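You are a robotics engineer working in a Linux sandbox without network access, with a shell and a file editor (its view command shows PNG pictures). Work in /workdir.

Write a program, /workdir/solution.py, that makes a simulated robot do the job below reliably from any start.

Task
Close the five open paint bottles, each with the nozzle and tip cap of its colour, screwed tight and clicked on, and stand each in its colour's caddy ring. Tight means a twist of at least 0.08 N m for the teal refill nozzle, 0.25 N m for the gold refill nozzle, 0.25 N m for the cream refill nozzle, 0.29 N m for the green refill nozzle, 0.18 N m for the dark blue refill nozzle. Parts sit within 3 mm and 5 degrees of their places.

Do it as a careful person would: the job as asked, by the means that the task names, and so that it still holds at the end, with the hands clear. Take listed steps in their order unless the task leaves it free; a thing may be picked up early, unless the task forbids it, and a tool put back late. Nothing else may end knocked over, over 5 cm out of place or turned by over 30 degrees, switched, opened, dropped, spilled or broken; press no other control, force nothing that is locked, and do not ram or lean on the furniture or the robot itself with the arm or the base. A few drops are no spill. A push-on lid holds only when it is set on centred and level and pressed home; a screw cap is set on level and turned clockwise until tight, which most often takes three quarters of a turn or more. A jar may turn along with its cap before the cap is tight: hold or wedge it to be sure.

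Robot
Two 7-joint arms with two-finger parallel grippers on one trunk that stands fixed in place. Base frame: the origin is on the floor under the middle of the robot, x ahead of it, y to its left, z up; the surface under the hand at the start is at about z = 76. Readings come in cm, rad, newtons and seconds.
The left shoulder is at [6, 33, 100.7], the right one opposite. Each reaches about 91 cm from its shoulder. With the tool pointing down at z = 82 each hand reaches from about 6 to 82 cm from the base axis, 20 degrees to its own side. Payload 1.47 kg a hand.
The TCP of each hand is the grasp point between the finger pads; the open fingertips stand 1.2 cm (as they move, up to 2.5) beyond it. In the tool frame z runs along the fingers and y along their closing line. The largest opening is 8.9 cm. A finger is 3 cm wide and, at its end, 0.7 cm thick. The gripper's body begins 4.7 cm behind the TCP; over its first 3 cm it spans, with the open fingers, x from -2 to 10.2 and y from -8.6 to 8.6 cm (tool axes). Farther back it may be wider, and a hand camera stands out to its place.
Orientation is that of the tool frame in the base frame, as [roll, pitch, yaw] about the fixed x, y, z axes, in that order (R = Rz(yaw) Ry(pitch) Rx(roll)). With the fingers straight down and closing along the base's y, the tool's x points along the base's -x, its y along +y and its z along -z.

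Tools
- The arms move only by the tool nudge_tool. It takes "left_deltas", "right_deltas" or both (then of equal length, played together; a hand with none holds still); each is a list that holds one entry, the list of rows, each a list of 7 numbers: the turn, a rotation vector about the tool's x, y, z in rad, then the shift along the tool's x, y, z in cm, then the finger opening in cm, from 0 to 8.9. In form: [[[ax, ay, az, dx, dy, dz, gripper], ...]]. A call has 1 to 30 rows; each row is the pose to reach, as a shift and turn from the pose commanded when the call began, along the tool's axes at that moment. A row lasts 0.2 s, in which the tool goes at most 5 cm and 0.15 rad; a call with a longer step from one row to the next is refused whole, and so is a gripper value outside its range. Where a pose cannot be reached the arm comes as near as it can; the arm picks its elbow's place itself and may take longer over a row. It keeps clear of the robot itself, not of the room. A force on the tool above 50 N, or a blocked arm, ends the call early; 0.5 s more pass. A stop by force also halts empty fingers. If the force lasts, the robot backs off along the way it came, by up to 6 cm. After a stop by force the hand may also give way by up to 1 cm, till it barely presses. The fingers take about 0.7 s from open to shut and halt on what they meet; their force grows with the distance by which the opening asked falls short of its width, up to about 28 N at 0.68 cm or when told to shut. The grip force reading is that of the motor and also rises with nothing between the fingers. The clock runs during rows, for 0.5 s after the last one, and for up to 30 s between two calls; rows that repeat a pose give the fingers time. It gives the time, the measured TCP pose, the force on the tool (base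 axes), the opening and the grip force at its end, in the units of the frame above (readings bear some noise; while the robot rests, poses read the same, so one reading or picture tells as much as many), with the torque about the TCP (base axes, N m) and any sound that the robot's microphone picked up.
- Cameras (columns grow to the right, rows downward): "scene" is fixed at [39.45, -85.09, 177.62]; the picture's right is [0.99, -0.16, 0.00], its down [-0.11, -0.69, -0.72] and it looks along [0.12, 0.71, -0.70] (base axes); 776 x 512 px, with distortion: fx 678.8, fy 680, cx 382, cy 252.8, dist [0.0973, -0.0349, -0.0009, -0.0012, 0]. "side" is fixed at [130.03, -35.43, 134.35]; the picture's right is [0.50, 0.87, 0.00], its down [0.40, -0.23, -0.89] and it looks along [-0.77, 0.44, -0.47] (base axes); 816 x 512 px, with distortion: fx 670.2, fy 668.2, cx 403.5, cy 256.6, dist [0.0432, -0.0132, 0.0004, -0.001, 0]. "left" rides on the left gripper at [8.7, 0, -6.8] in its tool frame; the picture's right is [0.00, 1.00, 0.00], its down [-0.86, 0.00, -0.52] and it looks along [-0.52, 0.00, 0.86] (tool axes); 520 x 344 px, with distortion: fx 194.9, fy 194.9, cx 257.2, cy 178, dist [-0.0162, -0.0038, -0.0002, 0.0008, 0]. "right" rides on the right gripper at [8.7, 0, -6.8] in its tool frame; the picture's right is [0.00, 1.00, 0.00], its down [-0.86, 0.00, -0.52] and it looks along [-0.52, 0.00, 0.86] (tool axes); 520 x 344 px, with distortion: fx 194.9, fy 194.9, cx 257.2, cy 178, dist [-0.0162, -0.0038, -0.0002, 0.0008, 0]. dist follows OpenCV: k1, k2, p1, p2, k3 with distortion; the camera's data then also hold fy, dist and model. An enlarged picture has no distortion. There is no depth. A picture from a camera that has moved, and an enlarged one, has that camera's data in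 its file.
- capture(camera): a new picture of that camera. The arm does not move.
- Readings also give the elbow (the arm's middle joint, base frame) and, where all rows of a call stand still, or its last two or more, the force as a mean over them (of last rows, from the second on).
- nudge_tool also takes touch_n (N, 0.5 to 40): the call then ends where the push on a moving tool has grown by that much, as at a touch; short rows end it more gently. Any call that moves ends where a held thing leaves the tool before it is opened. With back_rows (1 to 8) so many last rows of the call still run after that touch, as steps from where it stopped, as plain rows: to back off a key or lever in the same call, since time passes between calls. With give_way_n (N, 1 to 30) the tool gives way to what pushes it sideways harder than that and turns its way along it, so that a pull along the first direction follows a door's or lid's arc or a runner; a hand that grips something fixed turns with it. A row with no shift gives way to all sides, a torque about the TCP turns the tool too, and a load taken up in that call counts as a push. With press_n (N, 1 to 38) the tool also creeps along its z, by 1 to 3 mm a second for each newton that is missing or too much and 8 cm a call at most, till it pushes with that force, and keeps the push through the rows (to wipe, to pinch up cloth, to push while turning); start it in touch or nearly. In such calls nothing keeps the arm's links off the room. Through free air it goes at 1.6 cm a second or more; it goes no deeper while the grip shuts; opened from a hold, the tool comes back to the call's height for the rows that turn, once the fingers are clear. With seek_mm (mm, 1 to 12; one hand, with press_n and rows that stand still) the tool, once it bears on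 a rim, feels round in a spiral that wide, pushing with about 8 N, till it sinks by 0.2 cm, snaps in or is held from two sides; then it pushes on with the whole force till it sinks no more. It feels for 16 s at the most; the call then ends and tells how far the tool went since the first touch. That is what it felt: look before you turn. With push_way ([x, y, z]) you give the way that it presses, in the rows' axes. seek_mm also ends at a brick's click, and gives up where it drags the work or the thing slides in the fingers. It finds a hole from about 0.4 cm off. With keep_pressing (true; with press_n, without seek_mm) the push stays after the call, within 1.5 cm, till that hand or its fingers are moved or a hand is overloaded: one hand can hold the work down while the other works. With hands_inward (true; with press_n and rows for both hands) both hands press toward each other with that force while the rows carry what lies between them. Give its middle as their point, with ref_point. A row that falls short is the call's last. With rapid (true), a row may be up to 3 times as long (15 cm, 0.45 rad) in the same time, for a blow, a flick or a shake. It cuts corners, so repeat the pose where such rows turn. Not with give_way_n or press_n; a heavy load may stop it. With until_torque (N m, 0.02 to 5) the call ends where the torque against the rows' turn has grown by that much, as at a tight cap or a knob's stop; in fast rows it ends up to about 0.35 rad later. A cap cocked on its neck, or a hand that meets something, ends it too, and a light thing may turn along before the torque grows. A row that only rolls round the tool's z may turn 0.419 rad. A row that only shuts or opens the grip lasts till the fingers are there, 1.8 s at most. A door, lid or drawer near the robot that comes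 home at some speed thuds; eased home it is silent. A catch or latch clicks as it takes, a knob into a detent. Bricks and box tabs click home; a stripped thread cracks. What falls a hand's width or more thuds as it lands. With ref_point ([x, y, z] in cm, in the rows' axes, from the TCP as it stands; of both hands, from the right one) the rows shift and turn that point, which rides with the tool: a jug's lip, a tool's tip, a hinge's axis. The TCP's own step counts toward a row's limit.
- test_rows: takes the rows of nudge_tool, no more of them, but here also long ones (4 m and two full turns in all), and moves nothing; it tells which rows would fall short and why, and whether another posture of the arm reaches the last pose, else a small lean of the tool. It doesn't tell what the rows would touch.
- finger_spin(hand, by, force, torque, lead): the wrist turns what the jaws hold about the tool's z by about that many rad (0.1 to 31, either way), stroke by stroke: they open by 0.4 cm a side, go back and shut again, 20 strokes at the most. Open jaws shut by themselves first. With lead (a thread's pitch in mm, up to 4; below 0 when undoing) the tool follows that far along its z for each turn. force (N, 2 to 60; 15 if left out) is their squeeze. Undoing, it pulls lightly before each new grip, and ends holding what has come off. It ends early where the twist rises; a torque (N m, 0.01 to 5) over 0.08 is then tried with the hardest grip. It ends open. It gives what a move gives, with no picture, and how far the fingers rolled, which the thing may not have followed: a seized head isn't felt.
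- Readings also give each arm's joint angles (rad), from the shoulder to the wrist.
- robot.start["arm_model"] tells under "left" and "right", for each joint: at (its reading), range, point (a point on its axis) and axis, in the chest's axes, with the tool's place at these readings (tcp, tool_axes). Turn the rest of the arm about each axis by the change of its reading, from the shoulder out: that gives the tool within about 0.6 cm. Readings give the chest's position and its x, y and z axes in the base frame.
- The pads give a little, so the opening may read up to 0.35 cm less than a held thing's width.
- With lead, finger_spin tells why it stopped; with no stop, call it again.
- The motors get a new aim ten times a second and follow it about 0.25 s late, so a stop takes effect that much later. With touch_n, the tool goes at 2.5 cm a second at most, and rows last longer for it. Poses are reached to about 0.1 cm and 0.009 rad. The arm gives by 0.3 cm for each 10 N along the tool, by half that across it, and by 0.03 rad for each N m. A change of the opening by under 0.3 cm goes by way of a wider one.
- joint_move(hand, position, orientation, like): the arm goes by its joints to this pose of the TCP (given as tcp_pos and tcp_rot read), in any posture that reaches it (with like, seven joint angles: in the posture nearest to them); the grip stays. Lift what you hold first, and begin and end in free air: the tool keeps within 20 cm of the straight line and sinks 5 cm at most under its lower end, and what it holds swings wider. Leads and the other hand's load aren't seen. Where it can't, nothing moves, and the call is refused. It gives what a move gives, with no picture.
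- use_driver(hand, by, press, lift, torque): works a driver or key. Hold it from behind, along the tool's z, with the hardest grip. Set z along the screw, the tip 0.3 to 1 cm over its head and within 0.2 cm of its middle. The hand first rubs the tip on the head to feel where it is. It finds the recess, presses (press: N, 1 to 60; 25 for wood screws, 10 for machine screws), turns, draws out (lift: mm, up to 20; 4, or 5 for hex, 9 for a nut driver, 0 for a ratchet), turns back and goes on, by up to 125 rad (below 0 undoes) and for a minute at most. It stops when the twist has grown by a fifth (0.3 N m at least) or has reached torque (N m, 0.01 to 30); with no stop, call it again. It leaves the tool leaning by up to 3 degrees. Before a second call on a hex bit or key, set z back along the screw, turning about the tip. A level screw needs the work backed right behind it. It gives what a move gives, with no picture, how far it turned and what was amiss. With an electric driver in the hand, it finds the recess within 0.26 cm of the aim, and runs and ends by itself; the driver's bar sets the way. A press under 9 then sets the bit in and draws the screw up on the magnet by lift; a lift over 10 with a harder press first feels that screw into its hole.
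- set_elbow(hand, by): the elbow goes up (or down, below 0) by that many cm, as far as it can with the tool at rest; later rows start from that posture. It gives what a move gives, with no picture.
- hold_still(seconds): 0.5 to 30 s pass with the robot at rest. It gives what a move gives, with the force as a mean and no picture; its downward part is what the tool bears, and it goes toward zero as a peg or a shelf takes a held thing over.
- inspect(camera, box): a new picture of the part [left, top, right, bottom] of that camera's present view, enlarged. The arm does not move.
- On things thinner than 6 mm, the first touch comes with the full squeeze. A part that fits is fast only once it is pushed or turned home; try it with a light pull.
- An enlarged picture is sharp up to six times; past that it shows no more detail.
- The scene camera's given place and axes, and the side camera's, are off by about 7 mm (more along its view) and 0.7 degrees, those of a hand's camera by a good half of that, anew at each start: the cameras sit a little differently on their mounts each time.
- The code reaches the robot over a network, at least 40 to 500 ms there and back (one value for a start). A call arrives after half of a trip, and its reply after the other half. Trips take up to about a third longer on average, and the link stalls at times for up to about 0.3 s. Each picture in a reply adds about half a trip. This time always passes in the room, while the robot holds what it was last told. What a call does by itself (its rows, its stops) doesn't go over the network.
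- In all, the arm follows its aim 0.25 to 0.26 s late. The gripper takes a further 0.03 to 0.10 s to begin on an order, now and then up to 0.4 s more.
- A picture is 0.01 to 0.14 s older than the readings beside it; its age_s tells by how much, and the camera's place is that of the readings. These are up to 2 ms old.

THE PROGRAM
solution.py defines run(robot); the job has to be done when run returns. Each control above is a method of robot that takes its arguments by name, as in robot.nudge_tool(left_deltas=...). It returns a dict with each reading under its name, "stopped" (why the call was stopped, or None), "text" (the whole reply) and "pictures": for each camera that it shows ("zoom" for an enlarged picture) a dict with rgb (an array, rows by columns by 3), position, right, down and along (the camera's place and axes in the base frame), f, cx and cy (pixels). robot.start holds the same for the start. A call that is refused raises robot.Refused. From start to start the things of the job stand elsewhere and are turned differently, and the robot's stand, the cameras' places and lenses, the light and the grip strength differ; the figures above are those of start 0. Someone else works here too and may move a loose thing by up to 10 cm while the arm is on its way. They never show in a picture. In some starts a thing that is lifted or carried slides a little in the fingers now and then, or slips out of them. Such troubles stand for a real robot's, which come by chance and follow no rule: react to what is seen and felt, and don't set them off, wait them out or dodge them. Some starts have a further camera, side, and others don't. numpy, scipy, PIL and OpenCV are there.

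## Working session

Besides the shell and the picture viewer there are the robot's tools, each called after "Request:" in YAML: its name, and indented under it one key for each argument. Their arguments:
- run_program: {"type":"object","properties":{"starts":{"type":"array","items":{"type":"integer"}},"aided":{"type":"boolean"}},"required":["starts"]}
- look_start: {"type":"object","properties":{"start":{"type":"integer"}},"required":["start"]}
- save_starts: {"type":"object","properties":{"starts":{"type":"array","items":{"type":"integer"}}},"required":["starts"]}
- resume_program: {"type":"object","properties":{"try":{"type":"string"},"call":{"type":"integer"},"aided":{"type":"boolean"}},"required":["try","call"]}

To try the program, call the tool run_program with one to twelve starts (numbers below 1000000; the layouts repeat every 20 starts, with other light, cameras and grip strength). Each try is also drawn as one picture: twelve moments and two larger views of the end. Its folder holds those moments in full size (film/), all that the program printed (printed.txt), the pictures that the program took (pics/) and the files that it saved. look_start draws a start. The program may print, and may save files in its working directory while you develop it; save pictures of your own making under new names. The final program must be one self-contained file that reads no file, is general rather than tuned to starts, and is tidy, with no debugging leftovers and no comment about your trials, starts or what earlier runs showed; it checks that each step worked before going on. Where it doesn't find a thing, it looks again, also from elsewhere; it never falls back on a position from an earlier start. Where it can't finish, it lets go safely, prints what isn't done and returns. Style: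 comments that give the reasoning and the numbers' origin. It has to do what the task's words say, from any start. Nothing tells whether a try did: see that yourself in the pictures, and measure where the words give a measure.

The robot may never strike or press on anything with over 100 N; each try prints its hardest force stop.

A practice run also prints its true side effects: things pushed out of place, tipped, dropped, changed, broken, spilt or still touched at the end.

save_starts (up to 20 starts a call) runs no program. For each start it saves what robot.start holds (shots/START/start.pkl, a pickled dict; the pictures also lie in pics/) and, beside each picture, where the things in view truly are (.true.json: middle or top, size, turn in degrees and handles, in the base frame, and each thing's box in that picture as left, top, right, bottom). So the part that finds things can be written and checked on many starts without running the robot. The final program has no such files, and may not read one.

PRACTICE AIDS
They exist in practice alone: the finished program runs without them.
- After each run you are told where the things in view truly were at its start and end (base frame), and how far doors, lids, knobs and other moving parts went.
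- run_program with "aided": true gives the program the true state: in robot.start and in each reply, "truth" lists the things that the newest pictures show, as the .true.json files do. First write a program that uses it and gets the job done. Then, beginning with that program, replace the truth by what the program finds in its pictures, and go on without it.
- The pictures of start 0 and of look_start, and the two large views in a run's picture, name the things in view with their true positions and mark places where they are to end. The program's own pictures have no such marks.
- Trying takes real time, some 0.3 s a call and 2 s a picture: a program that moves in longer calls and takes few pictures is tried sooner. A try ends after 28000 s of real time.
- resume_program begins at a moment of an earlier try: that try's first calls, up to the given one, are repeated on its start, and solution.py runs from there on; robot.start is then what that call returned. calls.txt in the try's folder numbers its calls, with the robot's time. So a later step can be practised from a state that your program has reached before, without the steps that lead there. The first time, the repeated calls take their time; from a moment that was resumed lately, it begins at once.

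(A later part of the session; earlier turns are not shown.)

Request:
run_program:
  starts: [301,302,303,304,307,308,310,312,313,316,317,318]
  aided: true

```text
start 301: the program ran to its end; ended at 2040 s after 1098 calls; force stops 0; side effects: none; picture: runs/015_start301/film.png
truly, at the start (base frame, cm): bottle caddy middle [63.0, 5.0, 79.0], turned -90.0 degrees; teal refill bottle middle [52.0, 16.6, 82.9], turned 17.0 degrees; gold refill bottle middle [65.0, 49.2, 78.2], turned 167.0 degrees; cream refill bottle middle [69.4, 35.9, 82.9], turned -94.0 degrees; green refill bottle middle [38.1, 16.9, 82.9], turned 77.0 degrees; dark blue refill bottle middle [46.8, 30.8, 82.9], turned 154.0 degrees; teal refill nozzle middle [51.0, -14.6, 78.9], turned -170.0 degrees; teal tip cap middle [54.0, -2.8, 77.9], turned 161.0 degrees; gold refill nozzle middle [71.8, 7.1, 78.1], turned 86.0 degrees; gold tip cap middle [38.2, 1.9, 77.9], turned -41.0 degrees; cream refill nozzle middle [59.3, -27.1, 78.9], turned -36.0 degrees; cream tip cap middle [43.7, -17.7, 78.7], turned 18.0 degrees; green refill nozzle middle [55.3, -9.4, 78.9], turned -4.0 degrees; green tip cap middle [34.7, -8.8, 77.1], turned -9.0 degrees; dark blue refill nozzle middle [51.0, -24.8, 78.9], turned -121.0 degrees; dark blue tip cap middle [48.4, -9.5, 77.9], turned -171.0 degrees
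truly, at the end (base frame, cm): bottle caddy middle [63.0, 5.0, 79.0], turned -90.0 degrees; teal refill bottle middle [63.0, 17.1, 84.1], turned -7.0 degrees; gold refill bottle middle [63.0, 11.1, 84.1], turned 10.0 degrees; cream refill bottle middle [63.0, 4.9, 84.1], turned -59.0 degrees; green refill bottle middle [63.0, -0.9, 84.1], turned 46.0 degrees; dark blue refill bottle middle [62.9, -7.0, 84.1], turned 160.0 degrees; teal refill nozzle middle [63.0, 17.1, 91.2], turned 105.0 degrees; teal tip cap middle [63.0, 17.1, 92.8], turned 167.0 degrees; gold refill nozzle middle [63.0, 11.1, 91.2], turned 28.0 degrees; gold tip cap middle [63.0, 11.1, 92.8], turned 58.0 degrees; cream refill nozzle middle [63.0, 4.9, 91.2], turned 55.0 degrees; cream tip cap middle [63.0, 4.9, 92.8], turned 143.0 degrees; green refill nozzle middle [63.0, -0.9, 91.2], turned 174.0 degrees; green tip cap middle [63.0, -0.9, 92.8], turned -40.0 degrees; dark blue refill nozzle middle [62.9, -7.0, 91.2], turned -121.0 degrees; dark blue tip cap middle [62.9, -7.0, 92.8], turned -76.0 degrees
cream: the cream nozzle slipped in the fingers.
gold: there is no way to carry the gold bottle on.
cream: there is no way to carry the cream nozzle on.
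cream: the cream nozzle does not sit right.
All five bottles are closed and in their rings.
calls 1098 real 4137 cpu 380

start 302: the program ran to its end; ended at 1591 s after 809 calls; force stops 0; side effects: none; picture: runs/015_start302/film.png
truly, at the start (base frame, cm): bottle caddy middle [66.5, 11.0, 79.0], turned 99.0 degrees; teal refill bottle middle [40.7, 18.2, 82.9], turned -76.0 degrees; gold refill bottle middle [69.9, 47.2, 82.9], turned -82.0 degrees; cream refill bottle middle [62.9, 48.5, 82.9], turned 131.0 degrees; green refill bottle middle [54.8, 19.3, 82.9], turned -139.0 degrees; dark blue refill bottle middle [48.0, 58.4, 78.2], turned 177.0 degrees; teal refill nozzle middle [47.0, -36.4, 78.1], turned 76.0 degrees; teal tip cap middle [41.0, -10.0, 77.9], turned 73.0 degrees; gold refill nozzle middle [75.7, -15.8, 76.9], turned -139.0 degrees; gold tip cap middle [50.3, -14.1, 77.9], turned 7.0 degrees; cream refill nozzle middle [63.4, -14.7, 78.9], turned -92.0 degrees; cream tip cap middle [49.7, -32.1, 77.1], turned -127.0 degrees; green refill nozzle middle [48.5, 4.0, 78.9], turned 114.0 degrees; green tip cap middle [46.7, -31.6, 77.1], turned -148.0 degrees; dark blue refill nozzle middle [56.7, -29.9, 78.1], turned -79.0 degrees; dark blue tip cap middle [51.6, -8.6, 77.9], turned 148.0 degrees
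truly, at the end (base frame, cm): bottle caddy middle [66.5, 11.0, 79.0], turned 99.0 degrees; teal refill bottle middle [68.3, -0.8, 84.1], turned -105.0 degrees; gold refill bottle middle [67.3, 5.0, 84.1], turned -64.0 degrees; cream refill bottle middle [66.5, 11.0, 84.1], turned 56.0 degrees; green refill bottle middle [65.6, 16.9, 84.1], turned -170.0 degrees; dark blue refill bottle middle [64.6, 22.9, 84.1], turned 81.0 degrees; teal refill nozzle middle [68.3, -0.8, 91.2], turned 31.0 degrees; teal tip cap middle [68.3, -0.8, 92.8], turned -3.0 degrees; gold refill nozzle middle [67.3, 5.0, 91.2], turned -19.0 degrees; gold tip cap middle [67.3, 5.0, 92.8], turned -4.0 degrees; cream refill nozzle middle [66.5, 11.0, 91.2], turned 144.0 degrees; cream tip cap middle [66.5, 11.0, 92.8], turned 158.0 degrees; green refill nozzle middle [65.6, 16.9, 91.2], turned -75.0 degrees; green tip cap middle [65.6, 16.9, 92.8], turned 107.0 degrees; dark blue refill nozzle middle [64.6, 22.9, 91.2], turned 143.0 degrees; dark blue tip cap middle [64.6, 22.9, 92.8], turned -174.0 degrees
gold: there is no way to carry the gold nozzle on.
All five bottles are closed and in their rings.
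calls 809 real 3269 cpu 174

start 303: the program ran to its end; ended at 1973 s after 909 calls; force stops 0; side effects: none; picture: runs/015_start303/film.png
truly, at the start (base frame, cm): bottle caddy middle [68.6, 10.9, 79.0], turned -92.0 degrees; teal refill bottle middle [59.6, 17.6, 82.9], turned 154.0 degrees; gold refill bottle middle [72.3, 44.5, 82.9], turned 111.0 degrees; cream refill bottle middle [66.0, 33.0, 82.9], turned 152.0 degrees; green refill bottle middle [44.3, 14.4, 82.9], turned 10.0 degrees; dark blue refill bottle middle [54.2, 26.7, 82.9], turned 142.0 degrees; teal refill nozzle middle [55.6, -3.9, 78.9], turned -143.0 degrees; teal tip cap middle [56.5, -15.0, 77.9], turned 105.0 degrees; gold refill nozzle middle [73.1, -16.9, 78.9], turned -103.0 degrees; gold tip cap middle [53.7, 5.3, 77.9], turned 93.0 degrees; cream refill nozzle middle [81.3, 3.5, 76.9], turned -111.0 degrees; cream tip cap middle [56.9, -23.0, 77.9], turned -130.0 degrees; green refill nozzle middle [44.2, -0.7, 78.9], turned -8.0 degrees; green tip cap middle [56.8, 5.2, 77.9], turned 19.0 degrees; dark blue refill nozzle middle [40.0, -15.4, 78.1], turned -160.0 degrees; dark blue tip cap middle [47.9, -17.9, 78.7], turned 89.0 degrees
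truly, at the end (base frame, cm): bottle caddy middle [68.6, 10.9, 79.0], turned -92.0 degrees; teal refill bottle middle [69.1, 22.8, 84.1], turned 115.0 degrees; gold refill bottle middle [68.9, 16.9, 84.1], turned 116.0 degrees; cream refill bottle middle [68.7, 10.9, 84.1], turned -175.0 degrees; green refill bottle middle [68.4, 4.9, 84.1], turned -49.0 degrees; dark blue refill bottle middle [68.2, -1.1, 84.1], turned 141.0 degrees; teal refill nozzle middle [69.1, 22.8, 91.2], turned 13.0 degrees; teal tip cap middle [69.1, 22.8, 92.8], turned -26.0 degrees; gold refill nozzle middle [68.9, 16.9, 91.2], turned 137.0 degrees; gold tip cap middle [68.9, 16.9, 92.8], turned 114.0 degrees; cream refill nozzle middle [68.7, 10.9, 91.2], turned -86.0 degrees; cream tip cap middle [68.7, 10.9, 92.8], turned 57.0 degrees; green refill nozzle middle [68.4, 4.9, 91.2], turned 138.0 degrees; green tip cap middle [68.4, 4.9, 92.8], turned -25.0 degrees; dark blue refill nozzle middle [68.2, -1.1, 91.2], turned 120.0 degrees; dark blue tip cap middle [68.2, -1.1, 92.8], turned 89.0 degrees
teal: the fingers did not close on the teal cap.
All five bottles are closed and in their rings.
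calls 908 real 3726 cpu 249

start 304: the program ran to its end; ended at 1884 s after 813 calls; force stops 0; side effects: none; picture: runs/015_start304/film.png
truly, at the start (base frame, cm): bottle caddy middle [73.0, 15.0, 79.0], turned -90.0 degrees; teal refill bottle middle [61.4, 47.0, 82.9], turned 157.0 degrees; gold refill bottle middle [76.8, 44.3, 82.9], turned 105.0 degrees; cream refill bottle middle [82.1, 26.6, 82.6], turned -78.0 degrees; green refill bottle middle [68.2, 47.3, 82.9], turned 9.0 degrees; dark blue refill bottle middle [64.8, 22.7, 82.9], turned -146.0 degrees; teal refill nozzle middle [62.5, 2.0, 78.9], turned 109.0 degrees; teal tip cap middle [50.4, -6.3, 77.9], turned 51.0 degrees; gold refill nozzle middle [68.3, -25.4, 78.1], turned 99.0 degrees; gold tip cap middle [64.7, 16.2, 77.9], turned -174.0 degrees; cream refill nozzle middle [77.3, -18.9, 78.9], turned -114.0 degrees; cream tip cap middle [52.5, 13.5, 77.9], turned -3.0 degrees; green refill nozzle middle [61.5, 10.6, 78.9], turned 155.0 degrees; green tip cap middle [55.4, -25.1, 77.1], turned 81.0 degrees; dark blue refill nozzle middle [47.5, 10.5, 78.9], turned -129.0 degrees; dark blue tip cap middle [48.9, 4.3, 77.9], turned 4.0 degrees
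truly, at the end (base frame, cm): bottle caddy middle [73.0, 15.0, 79.0], turned -90.0 degrees; teal refill bottle middle [73.0, 27.0, 84.1], turned -169.0 degrees; gold refill bottle middle [73.0, 20.9, 84.1], turned 104.0 degrees; cream refill bottle middle [73.0, 15.0, 84.1], turned 46.0 degrees; green refill bottle middle [73.0, 9.0, 84.1], turned 37.0 degrees; dark blue refill bottle middle [73.0, 2.9, 84.1], turned 167.0 degrees; teal refill nozzle middle [73.0, 27.0, 91.2], turned 0.0 degrees; teal tip cap middle [73.0, 27.0, 92.8], turned 74.0 degrees; gold refill nozzle middle [73.0, 20.9, 91.2], turned -25.0 degrees; gold tip cap middle [73.0, 20.9, 92.8], turned -160.0 degrees; cream refill nozzle middle [73.0, 15.0, 91.2], turned 176.0 degrees; cream tip cap middle [73.0, 15.0, 92.8], turned 58.0 degrees; green refill nozzle middle [73.0, 9.0, 91.2], turned 44.0 degrees; green tip cap middle [73.0, 9.0, 92.8], turned -102.0 degrees; dark blue refill nozzle middle [73.0, 2.9, 91.2], turned 38.0 degrees; dark blue tip cap middle [73.0, 2.9, 92.8], turned -12.0 degrees
All five bottles are closed and in their rings.
calls 813 real 3606 cpu 153

start 307: the program ran to its end; ended at 1488 s after 764 calls; force stops 0; side effects: none; picture: runs/015_start307/film.png
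truly, at the start (base frame, cm): bottle caddy middle [62.6, -6.2, 79.0], turned -88.0 degrees; teal refill bottle middle [40.4, 9.3, 82.9], turned 17.0 degrees; gold refill bottle middle [66.9, 29.5, 82.9], turned 24.0 degrees; cream refill bottle middle [66.0, 18.5, 82.9], turned -62.0 degrees; green refill bottle middle [50.2, 8.5, 82.9], turned -176.0 degrees; dark blue refill bottle middle [48.9, 40.5, 78.2], turned 2.0 degrees; teal refill nozzle middle [34.8, -15.6, 78.1], turned 26.0 degrees; teal tip cap middle [51.8, -20.3, 77.9], turned 24.0 degrees; gold refill nozzle middle [60.9, -33.3, 78.9], turned 28.0 degrees; gold tip cap middle [55.4, -8.2, 77.9], turned 167.0 degrees; cream refill nozzle middle [65.0, -43.7, 78.9], turned -31.0 degrees; cream tip cap middle [47.3, -20.6, 77.9], turned -53.0 degrees; green refill nozzle middle [37.9, -0.6, 78.9], turned 133.0 degrees; green tip cap middle [48.1, -40.0, 77.9], turned -95.0 degrees; dark blue refill nozzle middle [43.0, -13.0, 78.9], turned 142.0 degrees; dark blue tip cap middle [45.1, -6.4, 77.9], turned -150.0 degrees
truly, at the end (base frame, cm): bottle caddy middle [62.6, -6.2, 79.0], turned -88.0 degrees; teal refill bottle middle [62.3, 5.8, 84.1], turned -19.0 degrees; gold refill bottle middle [62.4, -0.1, 84.1], turned -20.0 degrees; cream refill bottle middle [62.5, -6.3, 84.1], turned -78.0 degrees; green refill bottle middle [62.7, -12.2, 84.1], turned 156.0 degrees; dark blue refill bottle middle [62.9, -18.2, 84.1], turned 62.0 degrees; teal refill nozzle middle [62.3, 5.8, 91.2], turned -144.0 degrees; teal tip cap middle [62.3, 5.8, 92.8], turned 20.0 degrees; gold refill nozzle middle [62.4, -0.1, 91.2], turned -142.0 degrees; gold tip cap middle [62.4, -0.1, 92.8], turned 170.0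 degrees; cream refill nozzle middle [62.5, -6.3, 91.2], turned -164.0 degrees; cream tip cap middle [62.5, -6.3, 92.8], turned 6.0 degrees; green refill nozzle middle [62.7, -12.2, 91.2], turned -55.0 degrees; green tip cap middle [62.7, -12.2, 92.8], turned -64.0 degrees; dark blue refill nozzle middle [62.9, -18.2, 91.2], turned -114.0 degrees; dark blue tip cap middle [62.9, -18.2, 92.8], turned -163.0 degrees
All five bottles are closed and in their rings.
calls 764 real 3164 cpu 159

start 308: the program ran to its end; ended at 1419 s after 742 calls; force stops 0; side effects: none; picture: runs/015_start308/film.png
truly, at the start (base frame, cm): bottle caddy middle [63.0, -5.0, 79.0], turned -90.0 degrees; teal refill bottle middle [51.7, 0.2, 82.9], turned 133.0 degrees; gold refill bottle middle [59.7, 31.4, 82.9], turned 69.0 degrees; cream refill bottle middle [67.4, 24.0, 82.9], turned -123.0 degrees; green refill bottle middle [46.1, 21.6, 82.9], turned -168.0 degrees; dark blue refill bottle middle [38.1, 16.1, 82.9], turned -73.0 degrees; teal refill nozzle middle [50.3, -9.3, 78.9], turned 38.0 degrees; teal tip cap middle [54.4, -8.3, 77.9], turned 84.0 degrees; gold refill nozzle middle [62.3, -48.9, 76.9], turned -9.0 degrees; gold tip cap middle [34.8, -20.3, 77.1], turned -96.0 degrees; cream refill nozzle middle [65.7, -29.8, 78.9], turned -57.0 degrees; cream tip cap middle [43.1, -13.4, 77.9], turned 158.0 degrees; green refill nozzle middle [54.6, -21.8, 78.9], turned -87.0 degrees; green tip cap middle [54.7, -43.7, 77.1], turned 156.0 degrees; dark blue refill nozzle middle [35.7, -11.5, 78.1], turned 155.0 degrees; dark blue tip cap middle [56.6, -37.2, 77.9], turned 0.0 degrees
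truly, at the end (base frame, cm): bottle caddy middle [63.0, -5.0, 79.0], turned -90.0 degrees; teal refill bottle middle [63.0, 7.0, 84.1], turned 125.0 degrees; gold refill bottle middle [63.0, 1.0, 84.1], turned 27.0 degrees; cream refill bottle middle [63.0, -5.0, 84.1], turned -101.0 degrees; green refill bottle middle [63.1, -10.9, 84.1], turned 153.0 degrees; dark blue refill bottle middle [62.9, -17.1, 84.1], turned -71.0 degrees; teal refill nozzle middle [63.0, 7.0, 91.2], turned -135.0 degrees; teal tip cap middle [63.0, 7.0, 92.8], turned 90.0 degrees; gold refill nozzle middle [63.0, 1.0, 91.2], turned 87.0 degrees; gold tip cap middle [63.0, 1.0, 92.8], turned -33.0 degrees; cream refill nozzle middle [63.0, -5.0, 91.2], turned 152.0 degrees; cream tip cap middle [63.0, -5.0, 92.8], turned -135.0 degrees; green refill nozzle middle [63.1, -10.9, 91.2], turned 166.0 degrees; green tip cap middle [63.1, -10.9, 92.8], turned -107.0 degrees; dark blue refill nozzle middle [62.9, -17.1, 91.2], turned -17.0 degrees; dark blue tip cap middle [62.9, -17.1, 92.8], turned 137.0 degrees
All five bottles are closed and in their rings.
calls 742 real 3236 cpu 189

start 310: the program ran to its end; ended at 1873 s after 857 calls; force stops 0; side effects: none; picture: runs/015_start310/film.png
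truly, at the start (base frame, cm): bottle caddy middle [67.8, -9.3, 79.0], turned -85.0 degrees; teal refill bottle middle [58.1, 32.1, 82.9], turned -174.0 degrees; gold refill bottle middle [71.7, 22.7, 82.9], turned 26.0 degrees; cream refill bottle middle [70.7, 31.0, 82.9], turned 53.0 degrees; green refill bottle middle [46.2, 4.5, 82.9], turned 35.0 degrees; dark blue refill bottle middle [43.7, 25.9, 82.9], turned -141.0 degrees; teal refill nozzle middle [53.0, -8.5, 78.9], turned -172.0 degrees; teal tip cap middle [41.6, -32.0, 77.9], turned -19.0 degrees; gold refill nozzle middle [68.1, -43.2, 78.9], turned -7.0 degrees; gold tip cap middle [59.2, -39.5, 77.9], turned -2.0 degrees; cream refill nozzle middle [71.2, -37.4, 78.9], turned 9.0 degrees; cream tip cap middle [43.8, -29.5, 77.9], turned -173.0 degrees; green refill nozzle middle [57.4, -17.2, 78.9], turned -127.0 degrees; green tip cap middle [48.1, -14.6, 77.9], turned -47.0 degrees; dark blue refill nozzle middle [48.4, -4.0, 78.9], turned 118.0 degrees; dark blue tip cap middle [59.3, -44.7, 76.6], turned 179.0 degrees
truly, at the end (base frame, cm): bottle caddy middle [67.8, -9.3, 79.0], turned -85.0 degrees; teal refill bottle middle [66.7, 2.6, 84.1], turned 136.0 degrees; gold refill bottle middle [67.4, -3.2, 84.1], turned 34.0 degrees; cream refill bottle middle [67.8, -9.3, 84.1], turned -11.0 degrees; green refill bottle middle [68.3, -15.2, 84.1], turned 20.0 degrees; dark blue refill bottle middle [68.9, -21.3, 84.1], turned -164.0 degrees; teal refill nozzle middle [66.7, 2.6, 91.2], turned -18.0 degrees; teal tip cap middle [66.7, 2.6, 92.8], turned 127.0 degrees; gold refill nozzle middle [67.4, -3.2, 91.2], turned -101.0 degrees; gold tip cap middle [67.4, -3.2, 92.8], turned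 125.0 degrees; cream refill nozzle middle [67.8, -9.3, 91.2], turned -158.0 degrees; cream tip cap middle [67.8, -9.3, 92.8], turned -27.0 degrees; green refill nozzle middle [68.3, -15.2, 91.2], turned 61.0 degrees; green tip cap middle [68.3, -15.2, 92.8], turned -48.0 degrees; dark blue refill nozzle middle [68.9, -21.3, 91.2], turned -72.0 degrees; dark blue tip cap middle [68.9, -21.3, 92.8], turned -4.0 degrees
dark blue: the dark blue cap is the other way round.
teal: the fingers met something on their way to the teal cap.
All five bottles are closed and in their rings.
calls 856 real 3574 cpu 227

start 312: the program ran to its end; ended at 1937 s after 923 calls; force stops 0; side effects: none; picture: runs/015_start312/film.png
truly, at the start (base frame, cm): bottle caddy middle [64.1, -5.2, 79.0], turned -91.0 degrees; teal refill bottle middle [56.0, 25.6, 82.9], turned -81.0 degrees; gold refill bottle middle [65.3, 30.9, 82.9], turned -82.0 degrees; cream refill bottle middle [69.3, 23.7, 82.9], turned -30.0 degrees; green refill bottle middle [48.3, 29.3, 82.9], turned 147.0 degrees; dark blue refill bottle middle [55.7, -7.5, 82.9], turned -94.0 degrees; teal refill nozzle middle [34.3, -34.1, 78.1], turned 73.0 degrees; teal tip cap middle [49.3, -3.1, 77.9], turned 118.0 degrees; gold refill nozzle middle [65.3, -33.3, 78.9], turned -167.0 degrees; gold tip cap middle [43.9, 6.3, 77.9], turned 74.0 degrees; cream refill nozzle middle [76.8, -11.2, 76.9], turned -84.0 degrees; cream tip cap middle [55.5, -38.3, 77.9], turned 61.0 degrees; green refill nozzle middle [49.2, -39.1, 78.9], turned -77.0 degrees; green tip cap middle [56.5, 1.2, 77.9], turned 92.0 degrees; dark blue refill nozzle middle [50.8, -16.6, 78.9], turned -134.0 degrees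; dark blue tip cap middle [38.4, -29.0, 77.9], turned -144.0 degrees
truly, at the end (base frame, cm): bottle caddy middle [64.1, -5.2, 79.0], turned -91.0 degrees; teal refill bottle middle [64.2, 6.8, 84.1], turned -178.0 degrees; gold refill bottle middle [64.3, 0.9, 84.1], turned -121.0 degrees; cream refill bottle middle [64.2, -5.1, 84.1], turned -55.0 degrees; green refill bottle middle [64.1, -11.2, 84.1], turned -78.0 degrees; dark blue refill bottle middle [63.9, -17.3, 84.1], turned -94.0 degrees; teal refill nozzle middle [64.2, 6.8, 91.2], turned -69.0 degrees; teal tip cap middle [64.2, 6.8, 92.8], turned 12.0 degrees; gold refill nozzle middle [64.3, 0.9, 91.2], turned -34.0 degrees; gold tip cap middle [64.3, 0.9, 92.8], turned 77.0 degrees; cream refill nozzle middle [64.2, -5.1, 91.2], turned 98.0 degrees; cream tip cap middle [64.2, -5.1, 92.8], turned 155.0 degrees; green refill nozzle middle [64.1, -11.2, 91.2], turned -9.0 degrees; green tip cap middle [64.1, -11.2, 92.8], turned -89.0 degrees; dark blue refill nozzle middle [63.9, -17.3, 91.2], turned 52.0 degrees; dark blue tip cap middle [63.9, -17.3, 92.8], turned -130.0 degrees
teal: the fingers did not close on the teal cap.
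dark blue: the cream nozzle is not where it should be.
All five bottles are closed and in their rings.
calls 923 real 3749 cpu 261

start 313: the program ran to its end; ended at 1592 s after 823 calls; force stops 0; side effects: none; picture: runs/015_start313/film.png
truly, at the start (base frame, cm): bottle caddy middle [63.0, 5.0, 79.0], turned -90.0 degrees; teal refill bottle middle [37.8, 18.1, 82.9], turned -91.0 degrees; gold refill bottle middle [60.0, 38.9, 82.9], turned -46.0 degrees; cream refill bottle middle [67.9, 31.6, 82.9], turned 162.0 degrees; green refill bottle middle [49.5, 10.7, 82.9], turned -23.0 degrees; dark blue refill bottle middle [49.2, 51.2, 78.2], turned -178.0 degrees; teal refill nozzle middle [56.9, -20.8, 78.9], turned 56.0 degrees; teal tip cap middle [45.2, -27.8, 78.7], turned -156.0 degrees; gold refill nozzle middle [65.6, -13.6, 78.9], turned -78.0 degrees; gold tip cap middle [47.8, -1.1, 77.9], turned 10.0 degrees; cream refill nozzle middle [65.9, -30.2, 78.9], turned 10.0 degrees; cream tip cap middle [35.4, -19.5, 77.1], turned -116.0 degrees; green refill nozzle middle [53.7, -1.5, 78.9], turned -107.0 degrees; green tip cap middle [35.0, 8.1, 77.1], turned 65.0 degrees; dark blue refill nozzle middle [55.4, -38.1, 76.9], turned -21.0 degrees; dark blue tip cap middle [55.7, 3.5, 77.9], turned 47.0 degrees
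truly, at the end (base frame, cm): bottle caddy middle [63.0, 5.0, 79.0], turned -90.0 degrees; teal refill bottle middle [63.0, 17.0, 84.1], turned -112.0 degrees; gold refill bottle middle [63.0, 10.9, 84.1], turned -79.0 degrees; cream refill bottle middle [62.9, 4.9, 84.1], turned 134.0 degrees; green refill bottle middle [63.0, -1.0, 84.1], turned -41.0 degrees; dark blue refill bottle middle [63.0, -7.0, 84.1], turned 69.0 degrees; teal refill nozzle middle [63.0, 17.0, 91.2], turned -172.0 degrees; teal tip cap middle [63.0, 17.0, 92.8], turned -102.0 degrees; gold refill nozzle middle [63.0, 10.9, 91.2], turned 176.0 degrees; gold tip cap middle [63.0, 10.9, 92.8], turned 23.0 degrees; cream refill nozzle middle [62.9, 4.9, 91.2], turned -133.0 degrees; cream tip cap middle [62.9, 4.9, 92.8], turned 172.0 degrees; green refill nozzle middle [63.0, -1.0, 91.2], turned 64.0 degrees; green tip cap middle [63.0, -1.0, 92.8], turned 62.0 degrees; dark blue refill nozzle middle [63.0, -7.0, 91.2], turned 22.0 degrees; dark blue tip cap middle [63.0, -7.0, 92.8], turned 39.0 degrees
All five bottles are closed and in their rings.
calls 822 real 3349 cpu 204

start 316: the program ran to its end; ended at 1999 s after 1112 calls; force stops 0; side effects: none; picture: runs/015_start316/film.png
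truly, at the start (base frame, cm): bottle caddy middle [58.0, 10.0, 79.0], turned -90.0 degrees; teal refill bottle middle [32.1, 21.5, 82.9], turned 4.0 degrees; gold refill bottle middle [60.9, 32.5, 82.9], turned 133.0 degrees; cream refill bottle middle [66.9, 41.2, 82.6], turned -116.0 degrees; green refill bottle middle [39.4, 22.6, 82.9], turned -65.0 degrees; dark blue refill bottle middle [32.2, 37.2, 82.9], turned -14.0 degrees; teal refill nozzle middle [35.6, -35.3, 78.1], turned -42.0 degrees; teal tip cap middle [36.0, 8.2, 77.9], turned -70.0 degrees; gold refill nozzle middle [53.1, -21.1, 78.9], turned 4.0 degrees; gold tip cap middle [44.6, 23.9, 77.9], turned -81.0 degrees; cream refill nozzle middle [56.7, -27.1, 78.9], turned -169.0 degrees; cream tip cap middle [33.0, -0.2, 77.9], turned 83.0 degrees; green refill nozzle middle [51.5, -34.2, 78.1], turned -34.0 degrees; green tip cap middle [30.8, -25.4, 77.1], turned 16.0 degrees; dark blue refill nozzle middle [47.6, -6.1, 78.9], turned -65.0 degrees; dark blue tip cap middle [52.4, -14.3, 77.9], turned -152.0 degrees
truly, at the end (base frame, cm): bottle caddy middle [58.0, 10.0, 79.0], turned -90.0 degrees; teal refill bottle middle [58.0, 21.9, 84.1], turned 41.0 degrees; gold refill bottle middle [58.0, 15.9, 84.1], turned 89.0 degrees; cream refill bottle middle [58.0, 10.0, 84.1], turned 138.0 degrees; green refill bottle middle [58.1, 4.0, 84.1], turned -59.0 degrees; dark blue refill bottle middle [58.0, -2.0, 84.1], turned -22.0 degrees; teal refill nozzle middle [58.0, 21.9, 91.2], turned -65.0 degrees; teal tip cap middle [58.0, 21.9, 92.8], turned -47.0 degrees; gold refill nozzle middle [58.0, 15.9, 91.2], turned -165.0 degrees; gold tip cap middle [58.0, 15.9, 92.8], turned -98.0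 degrees; cream refill nozzle middle [58.0, 10.0, 91.2], turned 6.0 degrees; cream tip cap middle [58.0, 10.0, 92.8], turned 54.0 degrees; green refill nozzle middle [58.1, 4.0, 91.2], turned -67.0 degrees; green tip cap middle [58.1, 4.0, 92.8], turned -84.0 degrees; dark blue refill nozzle middle [58.0, -2.0, 91.2], turned 102.0 degrees; dark blue tip cap middle [58.0, -2.0, 92.8], turned -84.0 degrees
green: the green nozzle slipped in the fingers.
dark blue: the dark blue nozzle is not screwed home.
dark blue: the dark blue nozzle does not sit level.
All five bottles are closed and in their rings.
calls 1112 real 4077 cpu 350

start 317: the program ran to its end; ended at 1543 s after 840 calls; force stops 0; side effects: none; picture: runs/015_start317/film.png
truly, at the start (base frame, cm): bottle caddy middle [62.6, 4.1, 79.0], turned -91.0 degrees; teal refill bottle middle [54.4, 17.8, 82.9], turned -165.0 degrees; gold refill bottle middle [63.8, 41.8, 82.9], turned 100.0 degrees; cream refill bottle middle [58.1, 26.2, 82.9], turned -60.0 degrees; green refill bottle middle [46.7, 11.1, 82.9], turned -11.0 degrees; dark blue refill bottle middle [44.4, 2.1, 82.9], turned 5.0 degrees; teal refill nozzle middle [45.7, -4.4, 78.9], turned -32.0 degrees; teal tip cap middle [54.4, -25.2, 77.9], turned 108.0 degrees; gold refill nozzle middle [67.2, -15.9, 78.9], turned -17.0 degrees; gold tip cap middle [36.5, -14.4, 77.9], turned 28.0 degrees; cream refill nozzle middle [70.7, -27.0, 78.4], turned 77.0 degrees; cream tip cap middle [46.8, -22.1, 77.9], turned -176.0 degrees; green refill nozzle middle [56.0, -20.0, 78.9], turned 69.0 degrees; green tip cap middle [40.5, -3.1, 77.9], turned -163.0 degrees; dark blue refill nozzle middle [56.0, -33.6, 78.9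], turned -179.0 degrees; dark blue tip cap middle [50.1, -6.7, 77.9], turned 19.0 degrees
truly, at the end (base frame, cm): bottle caddy middle [62.6, 4.1, 79.0], turned -91.0 degrees; teal refill bottle middle [62.9, 16.2, 84.1], turned 171.0 degrees; gold refill bottle middle [62.7, 10.1, 84.1], turned 56.0 degrees; cream refill bottle middle [62.6, 4.1, 84.1], turned -83.0 degrees; green refill bottle middle [62.5, -1.9, 84.1], turned 81.0 degrees; dark blue refill bottle middle [62.3, -7.8, 84.1], turned 13.0 degrees; teal refill nozzle middle [62.9, 16.2, 91.2], turned 154.0 degrees; teal tip cap middle [62.9, 16.2, 92.8], turned -156.0 degrees; gold refill nozzle middle [62.7, 10.1, 91.2], turned -151.0 degrees; gold tip cap middle [62.7, 10.1, 92.8], turned 104.0 degrees; cream refill nozzle middle [62.6, 4.1, 91.2], turned -70.0 degrees; cream tip cap middle [62.6, 4.1, 92.8], turned -108.0 degrees; green refill nozzle middle [62.5, -1.9, 91.2], turned 93.0 degrees; green tip cap middle [62.5, -1.9, 92.8], turned -13.0 degrees; dark blue refill nozzle middle [62.3, -7.8, 91.2], turned 61.0 degrees; dark blue tip cap middle [62.3, -7.8, 92.8], turned 25.0 degrees
green: the green nozzle slipped in the fingers.
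All five bottles are closed and in their rings.
calls 840 real 3397 cpu 192

start 318: the program ran to its end; ended at 2495 s after 1103 calls; force stops 0; side effects: none; picture: runs/015_start318/film.png
truly, at the start (base frame, cm): bottle caddy middle [63.8, 10.4, 79.0], turned -89.0 degrees; teal refill bottle middle [45.3, 47.6, 82.9], turned -43.0 degrees; gold refill bottle middle [64.0, 57.1, 78.2], turned -179.0 degrees; cream refill bottle middle [62.6, 41.1, 82.9], turned -129.0 degrees; green refill bottle middle [53.8, 37.6, 82.9], turned 168.0 degrees; dark blue refill bottle middle [43.5, 14.2, 82.9], turned -59.0 degrees; teal refill nozzle middle [53.4, -9.2, 78.9], turned 33.0 degrees; teal tip cap middle [40.5, 5.4, 77.9], turned -13.0 degrees; gold refill nozzle middle [57.7, -24.5, 78.9], turned 14.0 degrees; gold tip cap middle [49.6, 11.6, 77.9], turned 12.0 degrees; cream refill nozzle middle [69.7, -12.2, 78.9], turned -167.0 degrees; cream tip cap middle [57.0, -14.2, 77.9], turned -21.0 degrees; green refill nozzle middle [46.1, 8.3, 78.9], turned 106.0 degrees; green tip cap middle [47.4, 24.1, 77.9], turned -87.0 degrees; dark blue refill nozzle middle [55.2, 2.6, 78.9], turned 102.0 degrees; dark blue tip cap middle [40.8, -23.6, 77.9], turned -172.0 degrees
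truly, at the end (base frame, cm): bottle caddy middle [63.8, 10.4, 79.0], turned -89.0 degrees; teal refill bottle middle [63.6, 22.3, 84.1], turned -87.0 degrees; gold refill bottle middle [63.7, 16.4, 84.1], turned 133.0 degrees; cream refill bottle middle [63.9, 10.4, 84.1], turned -128.0 degrees; green refill bottle middle [63.9, 4.3, 84.1], turned 133.0 degrees; dark blue refill bottle middle [64.0, -1.6, 84.1], turned -87.0 degrees; teal refill nozzle middle [63.6, 22.3, 91.2], turned -108.0 degrees; teal tip cap middle [63.6, 22.3, 92.8], turned -15.0 degrees; gold refill nozzle middle [63.7, 16.4, 91.2], turned -73.0 degrees; gold tip cap middle [63.7, 16.4, 92.8], turned 80.0 degrees; cream refill nozzle middle [63.9, 10.4, 91.2], turned 76.0 degrees; cream tip cap middle [63.9, 10.4, 92.8], turned 24.0 degrees; green refill nozzle middle [63.9, 4.3, 91.2], turned -159.0 degrees; green tip cap middle [63.9, 4.3, 92.8], turned -175.0 degrees; dark blue refill nozzle middle [64.0, -1.6, 91.2], turned -76.0 degrees; dark blue tip cap middle [64.0, -1.6, 92.8], turned 103.0 degrees
green: the green nozzle is not where it should be.
gold: there is no way to carry the gold bottle on.
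green: the dark blue bottle is not where it should be.
dark blue: the dark blue bottle is not where it should be.
All five bottles are closed and in their rings.
calls 1103 real 4399 cpu 389
```

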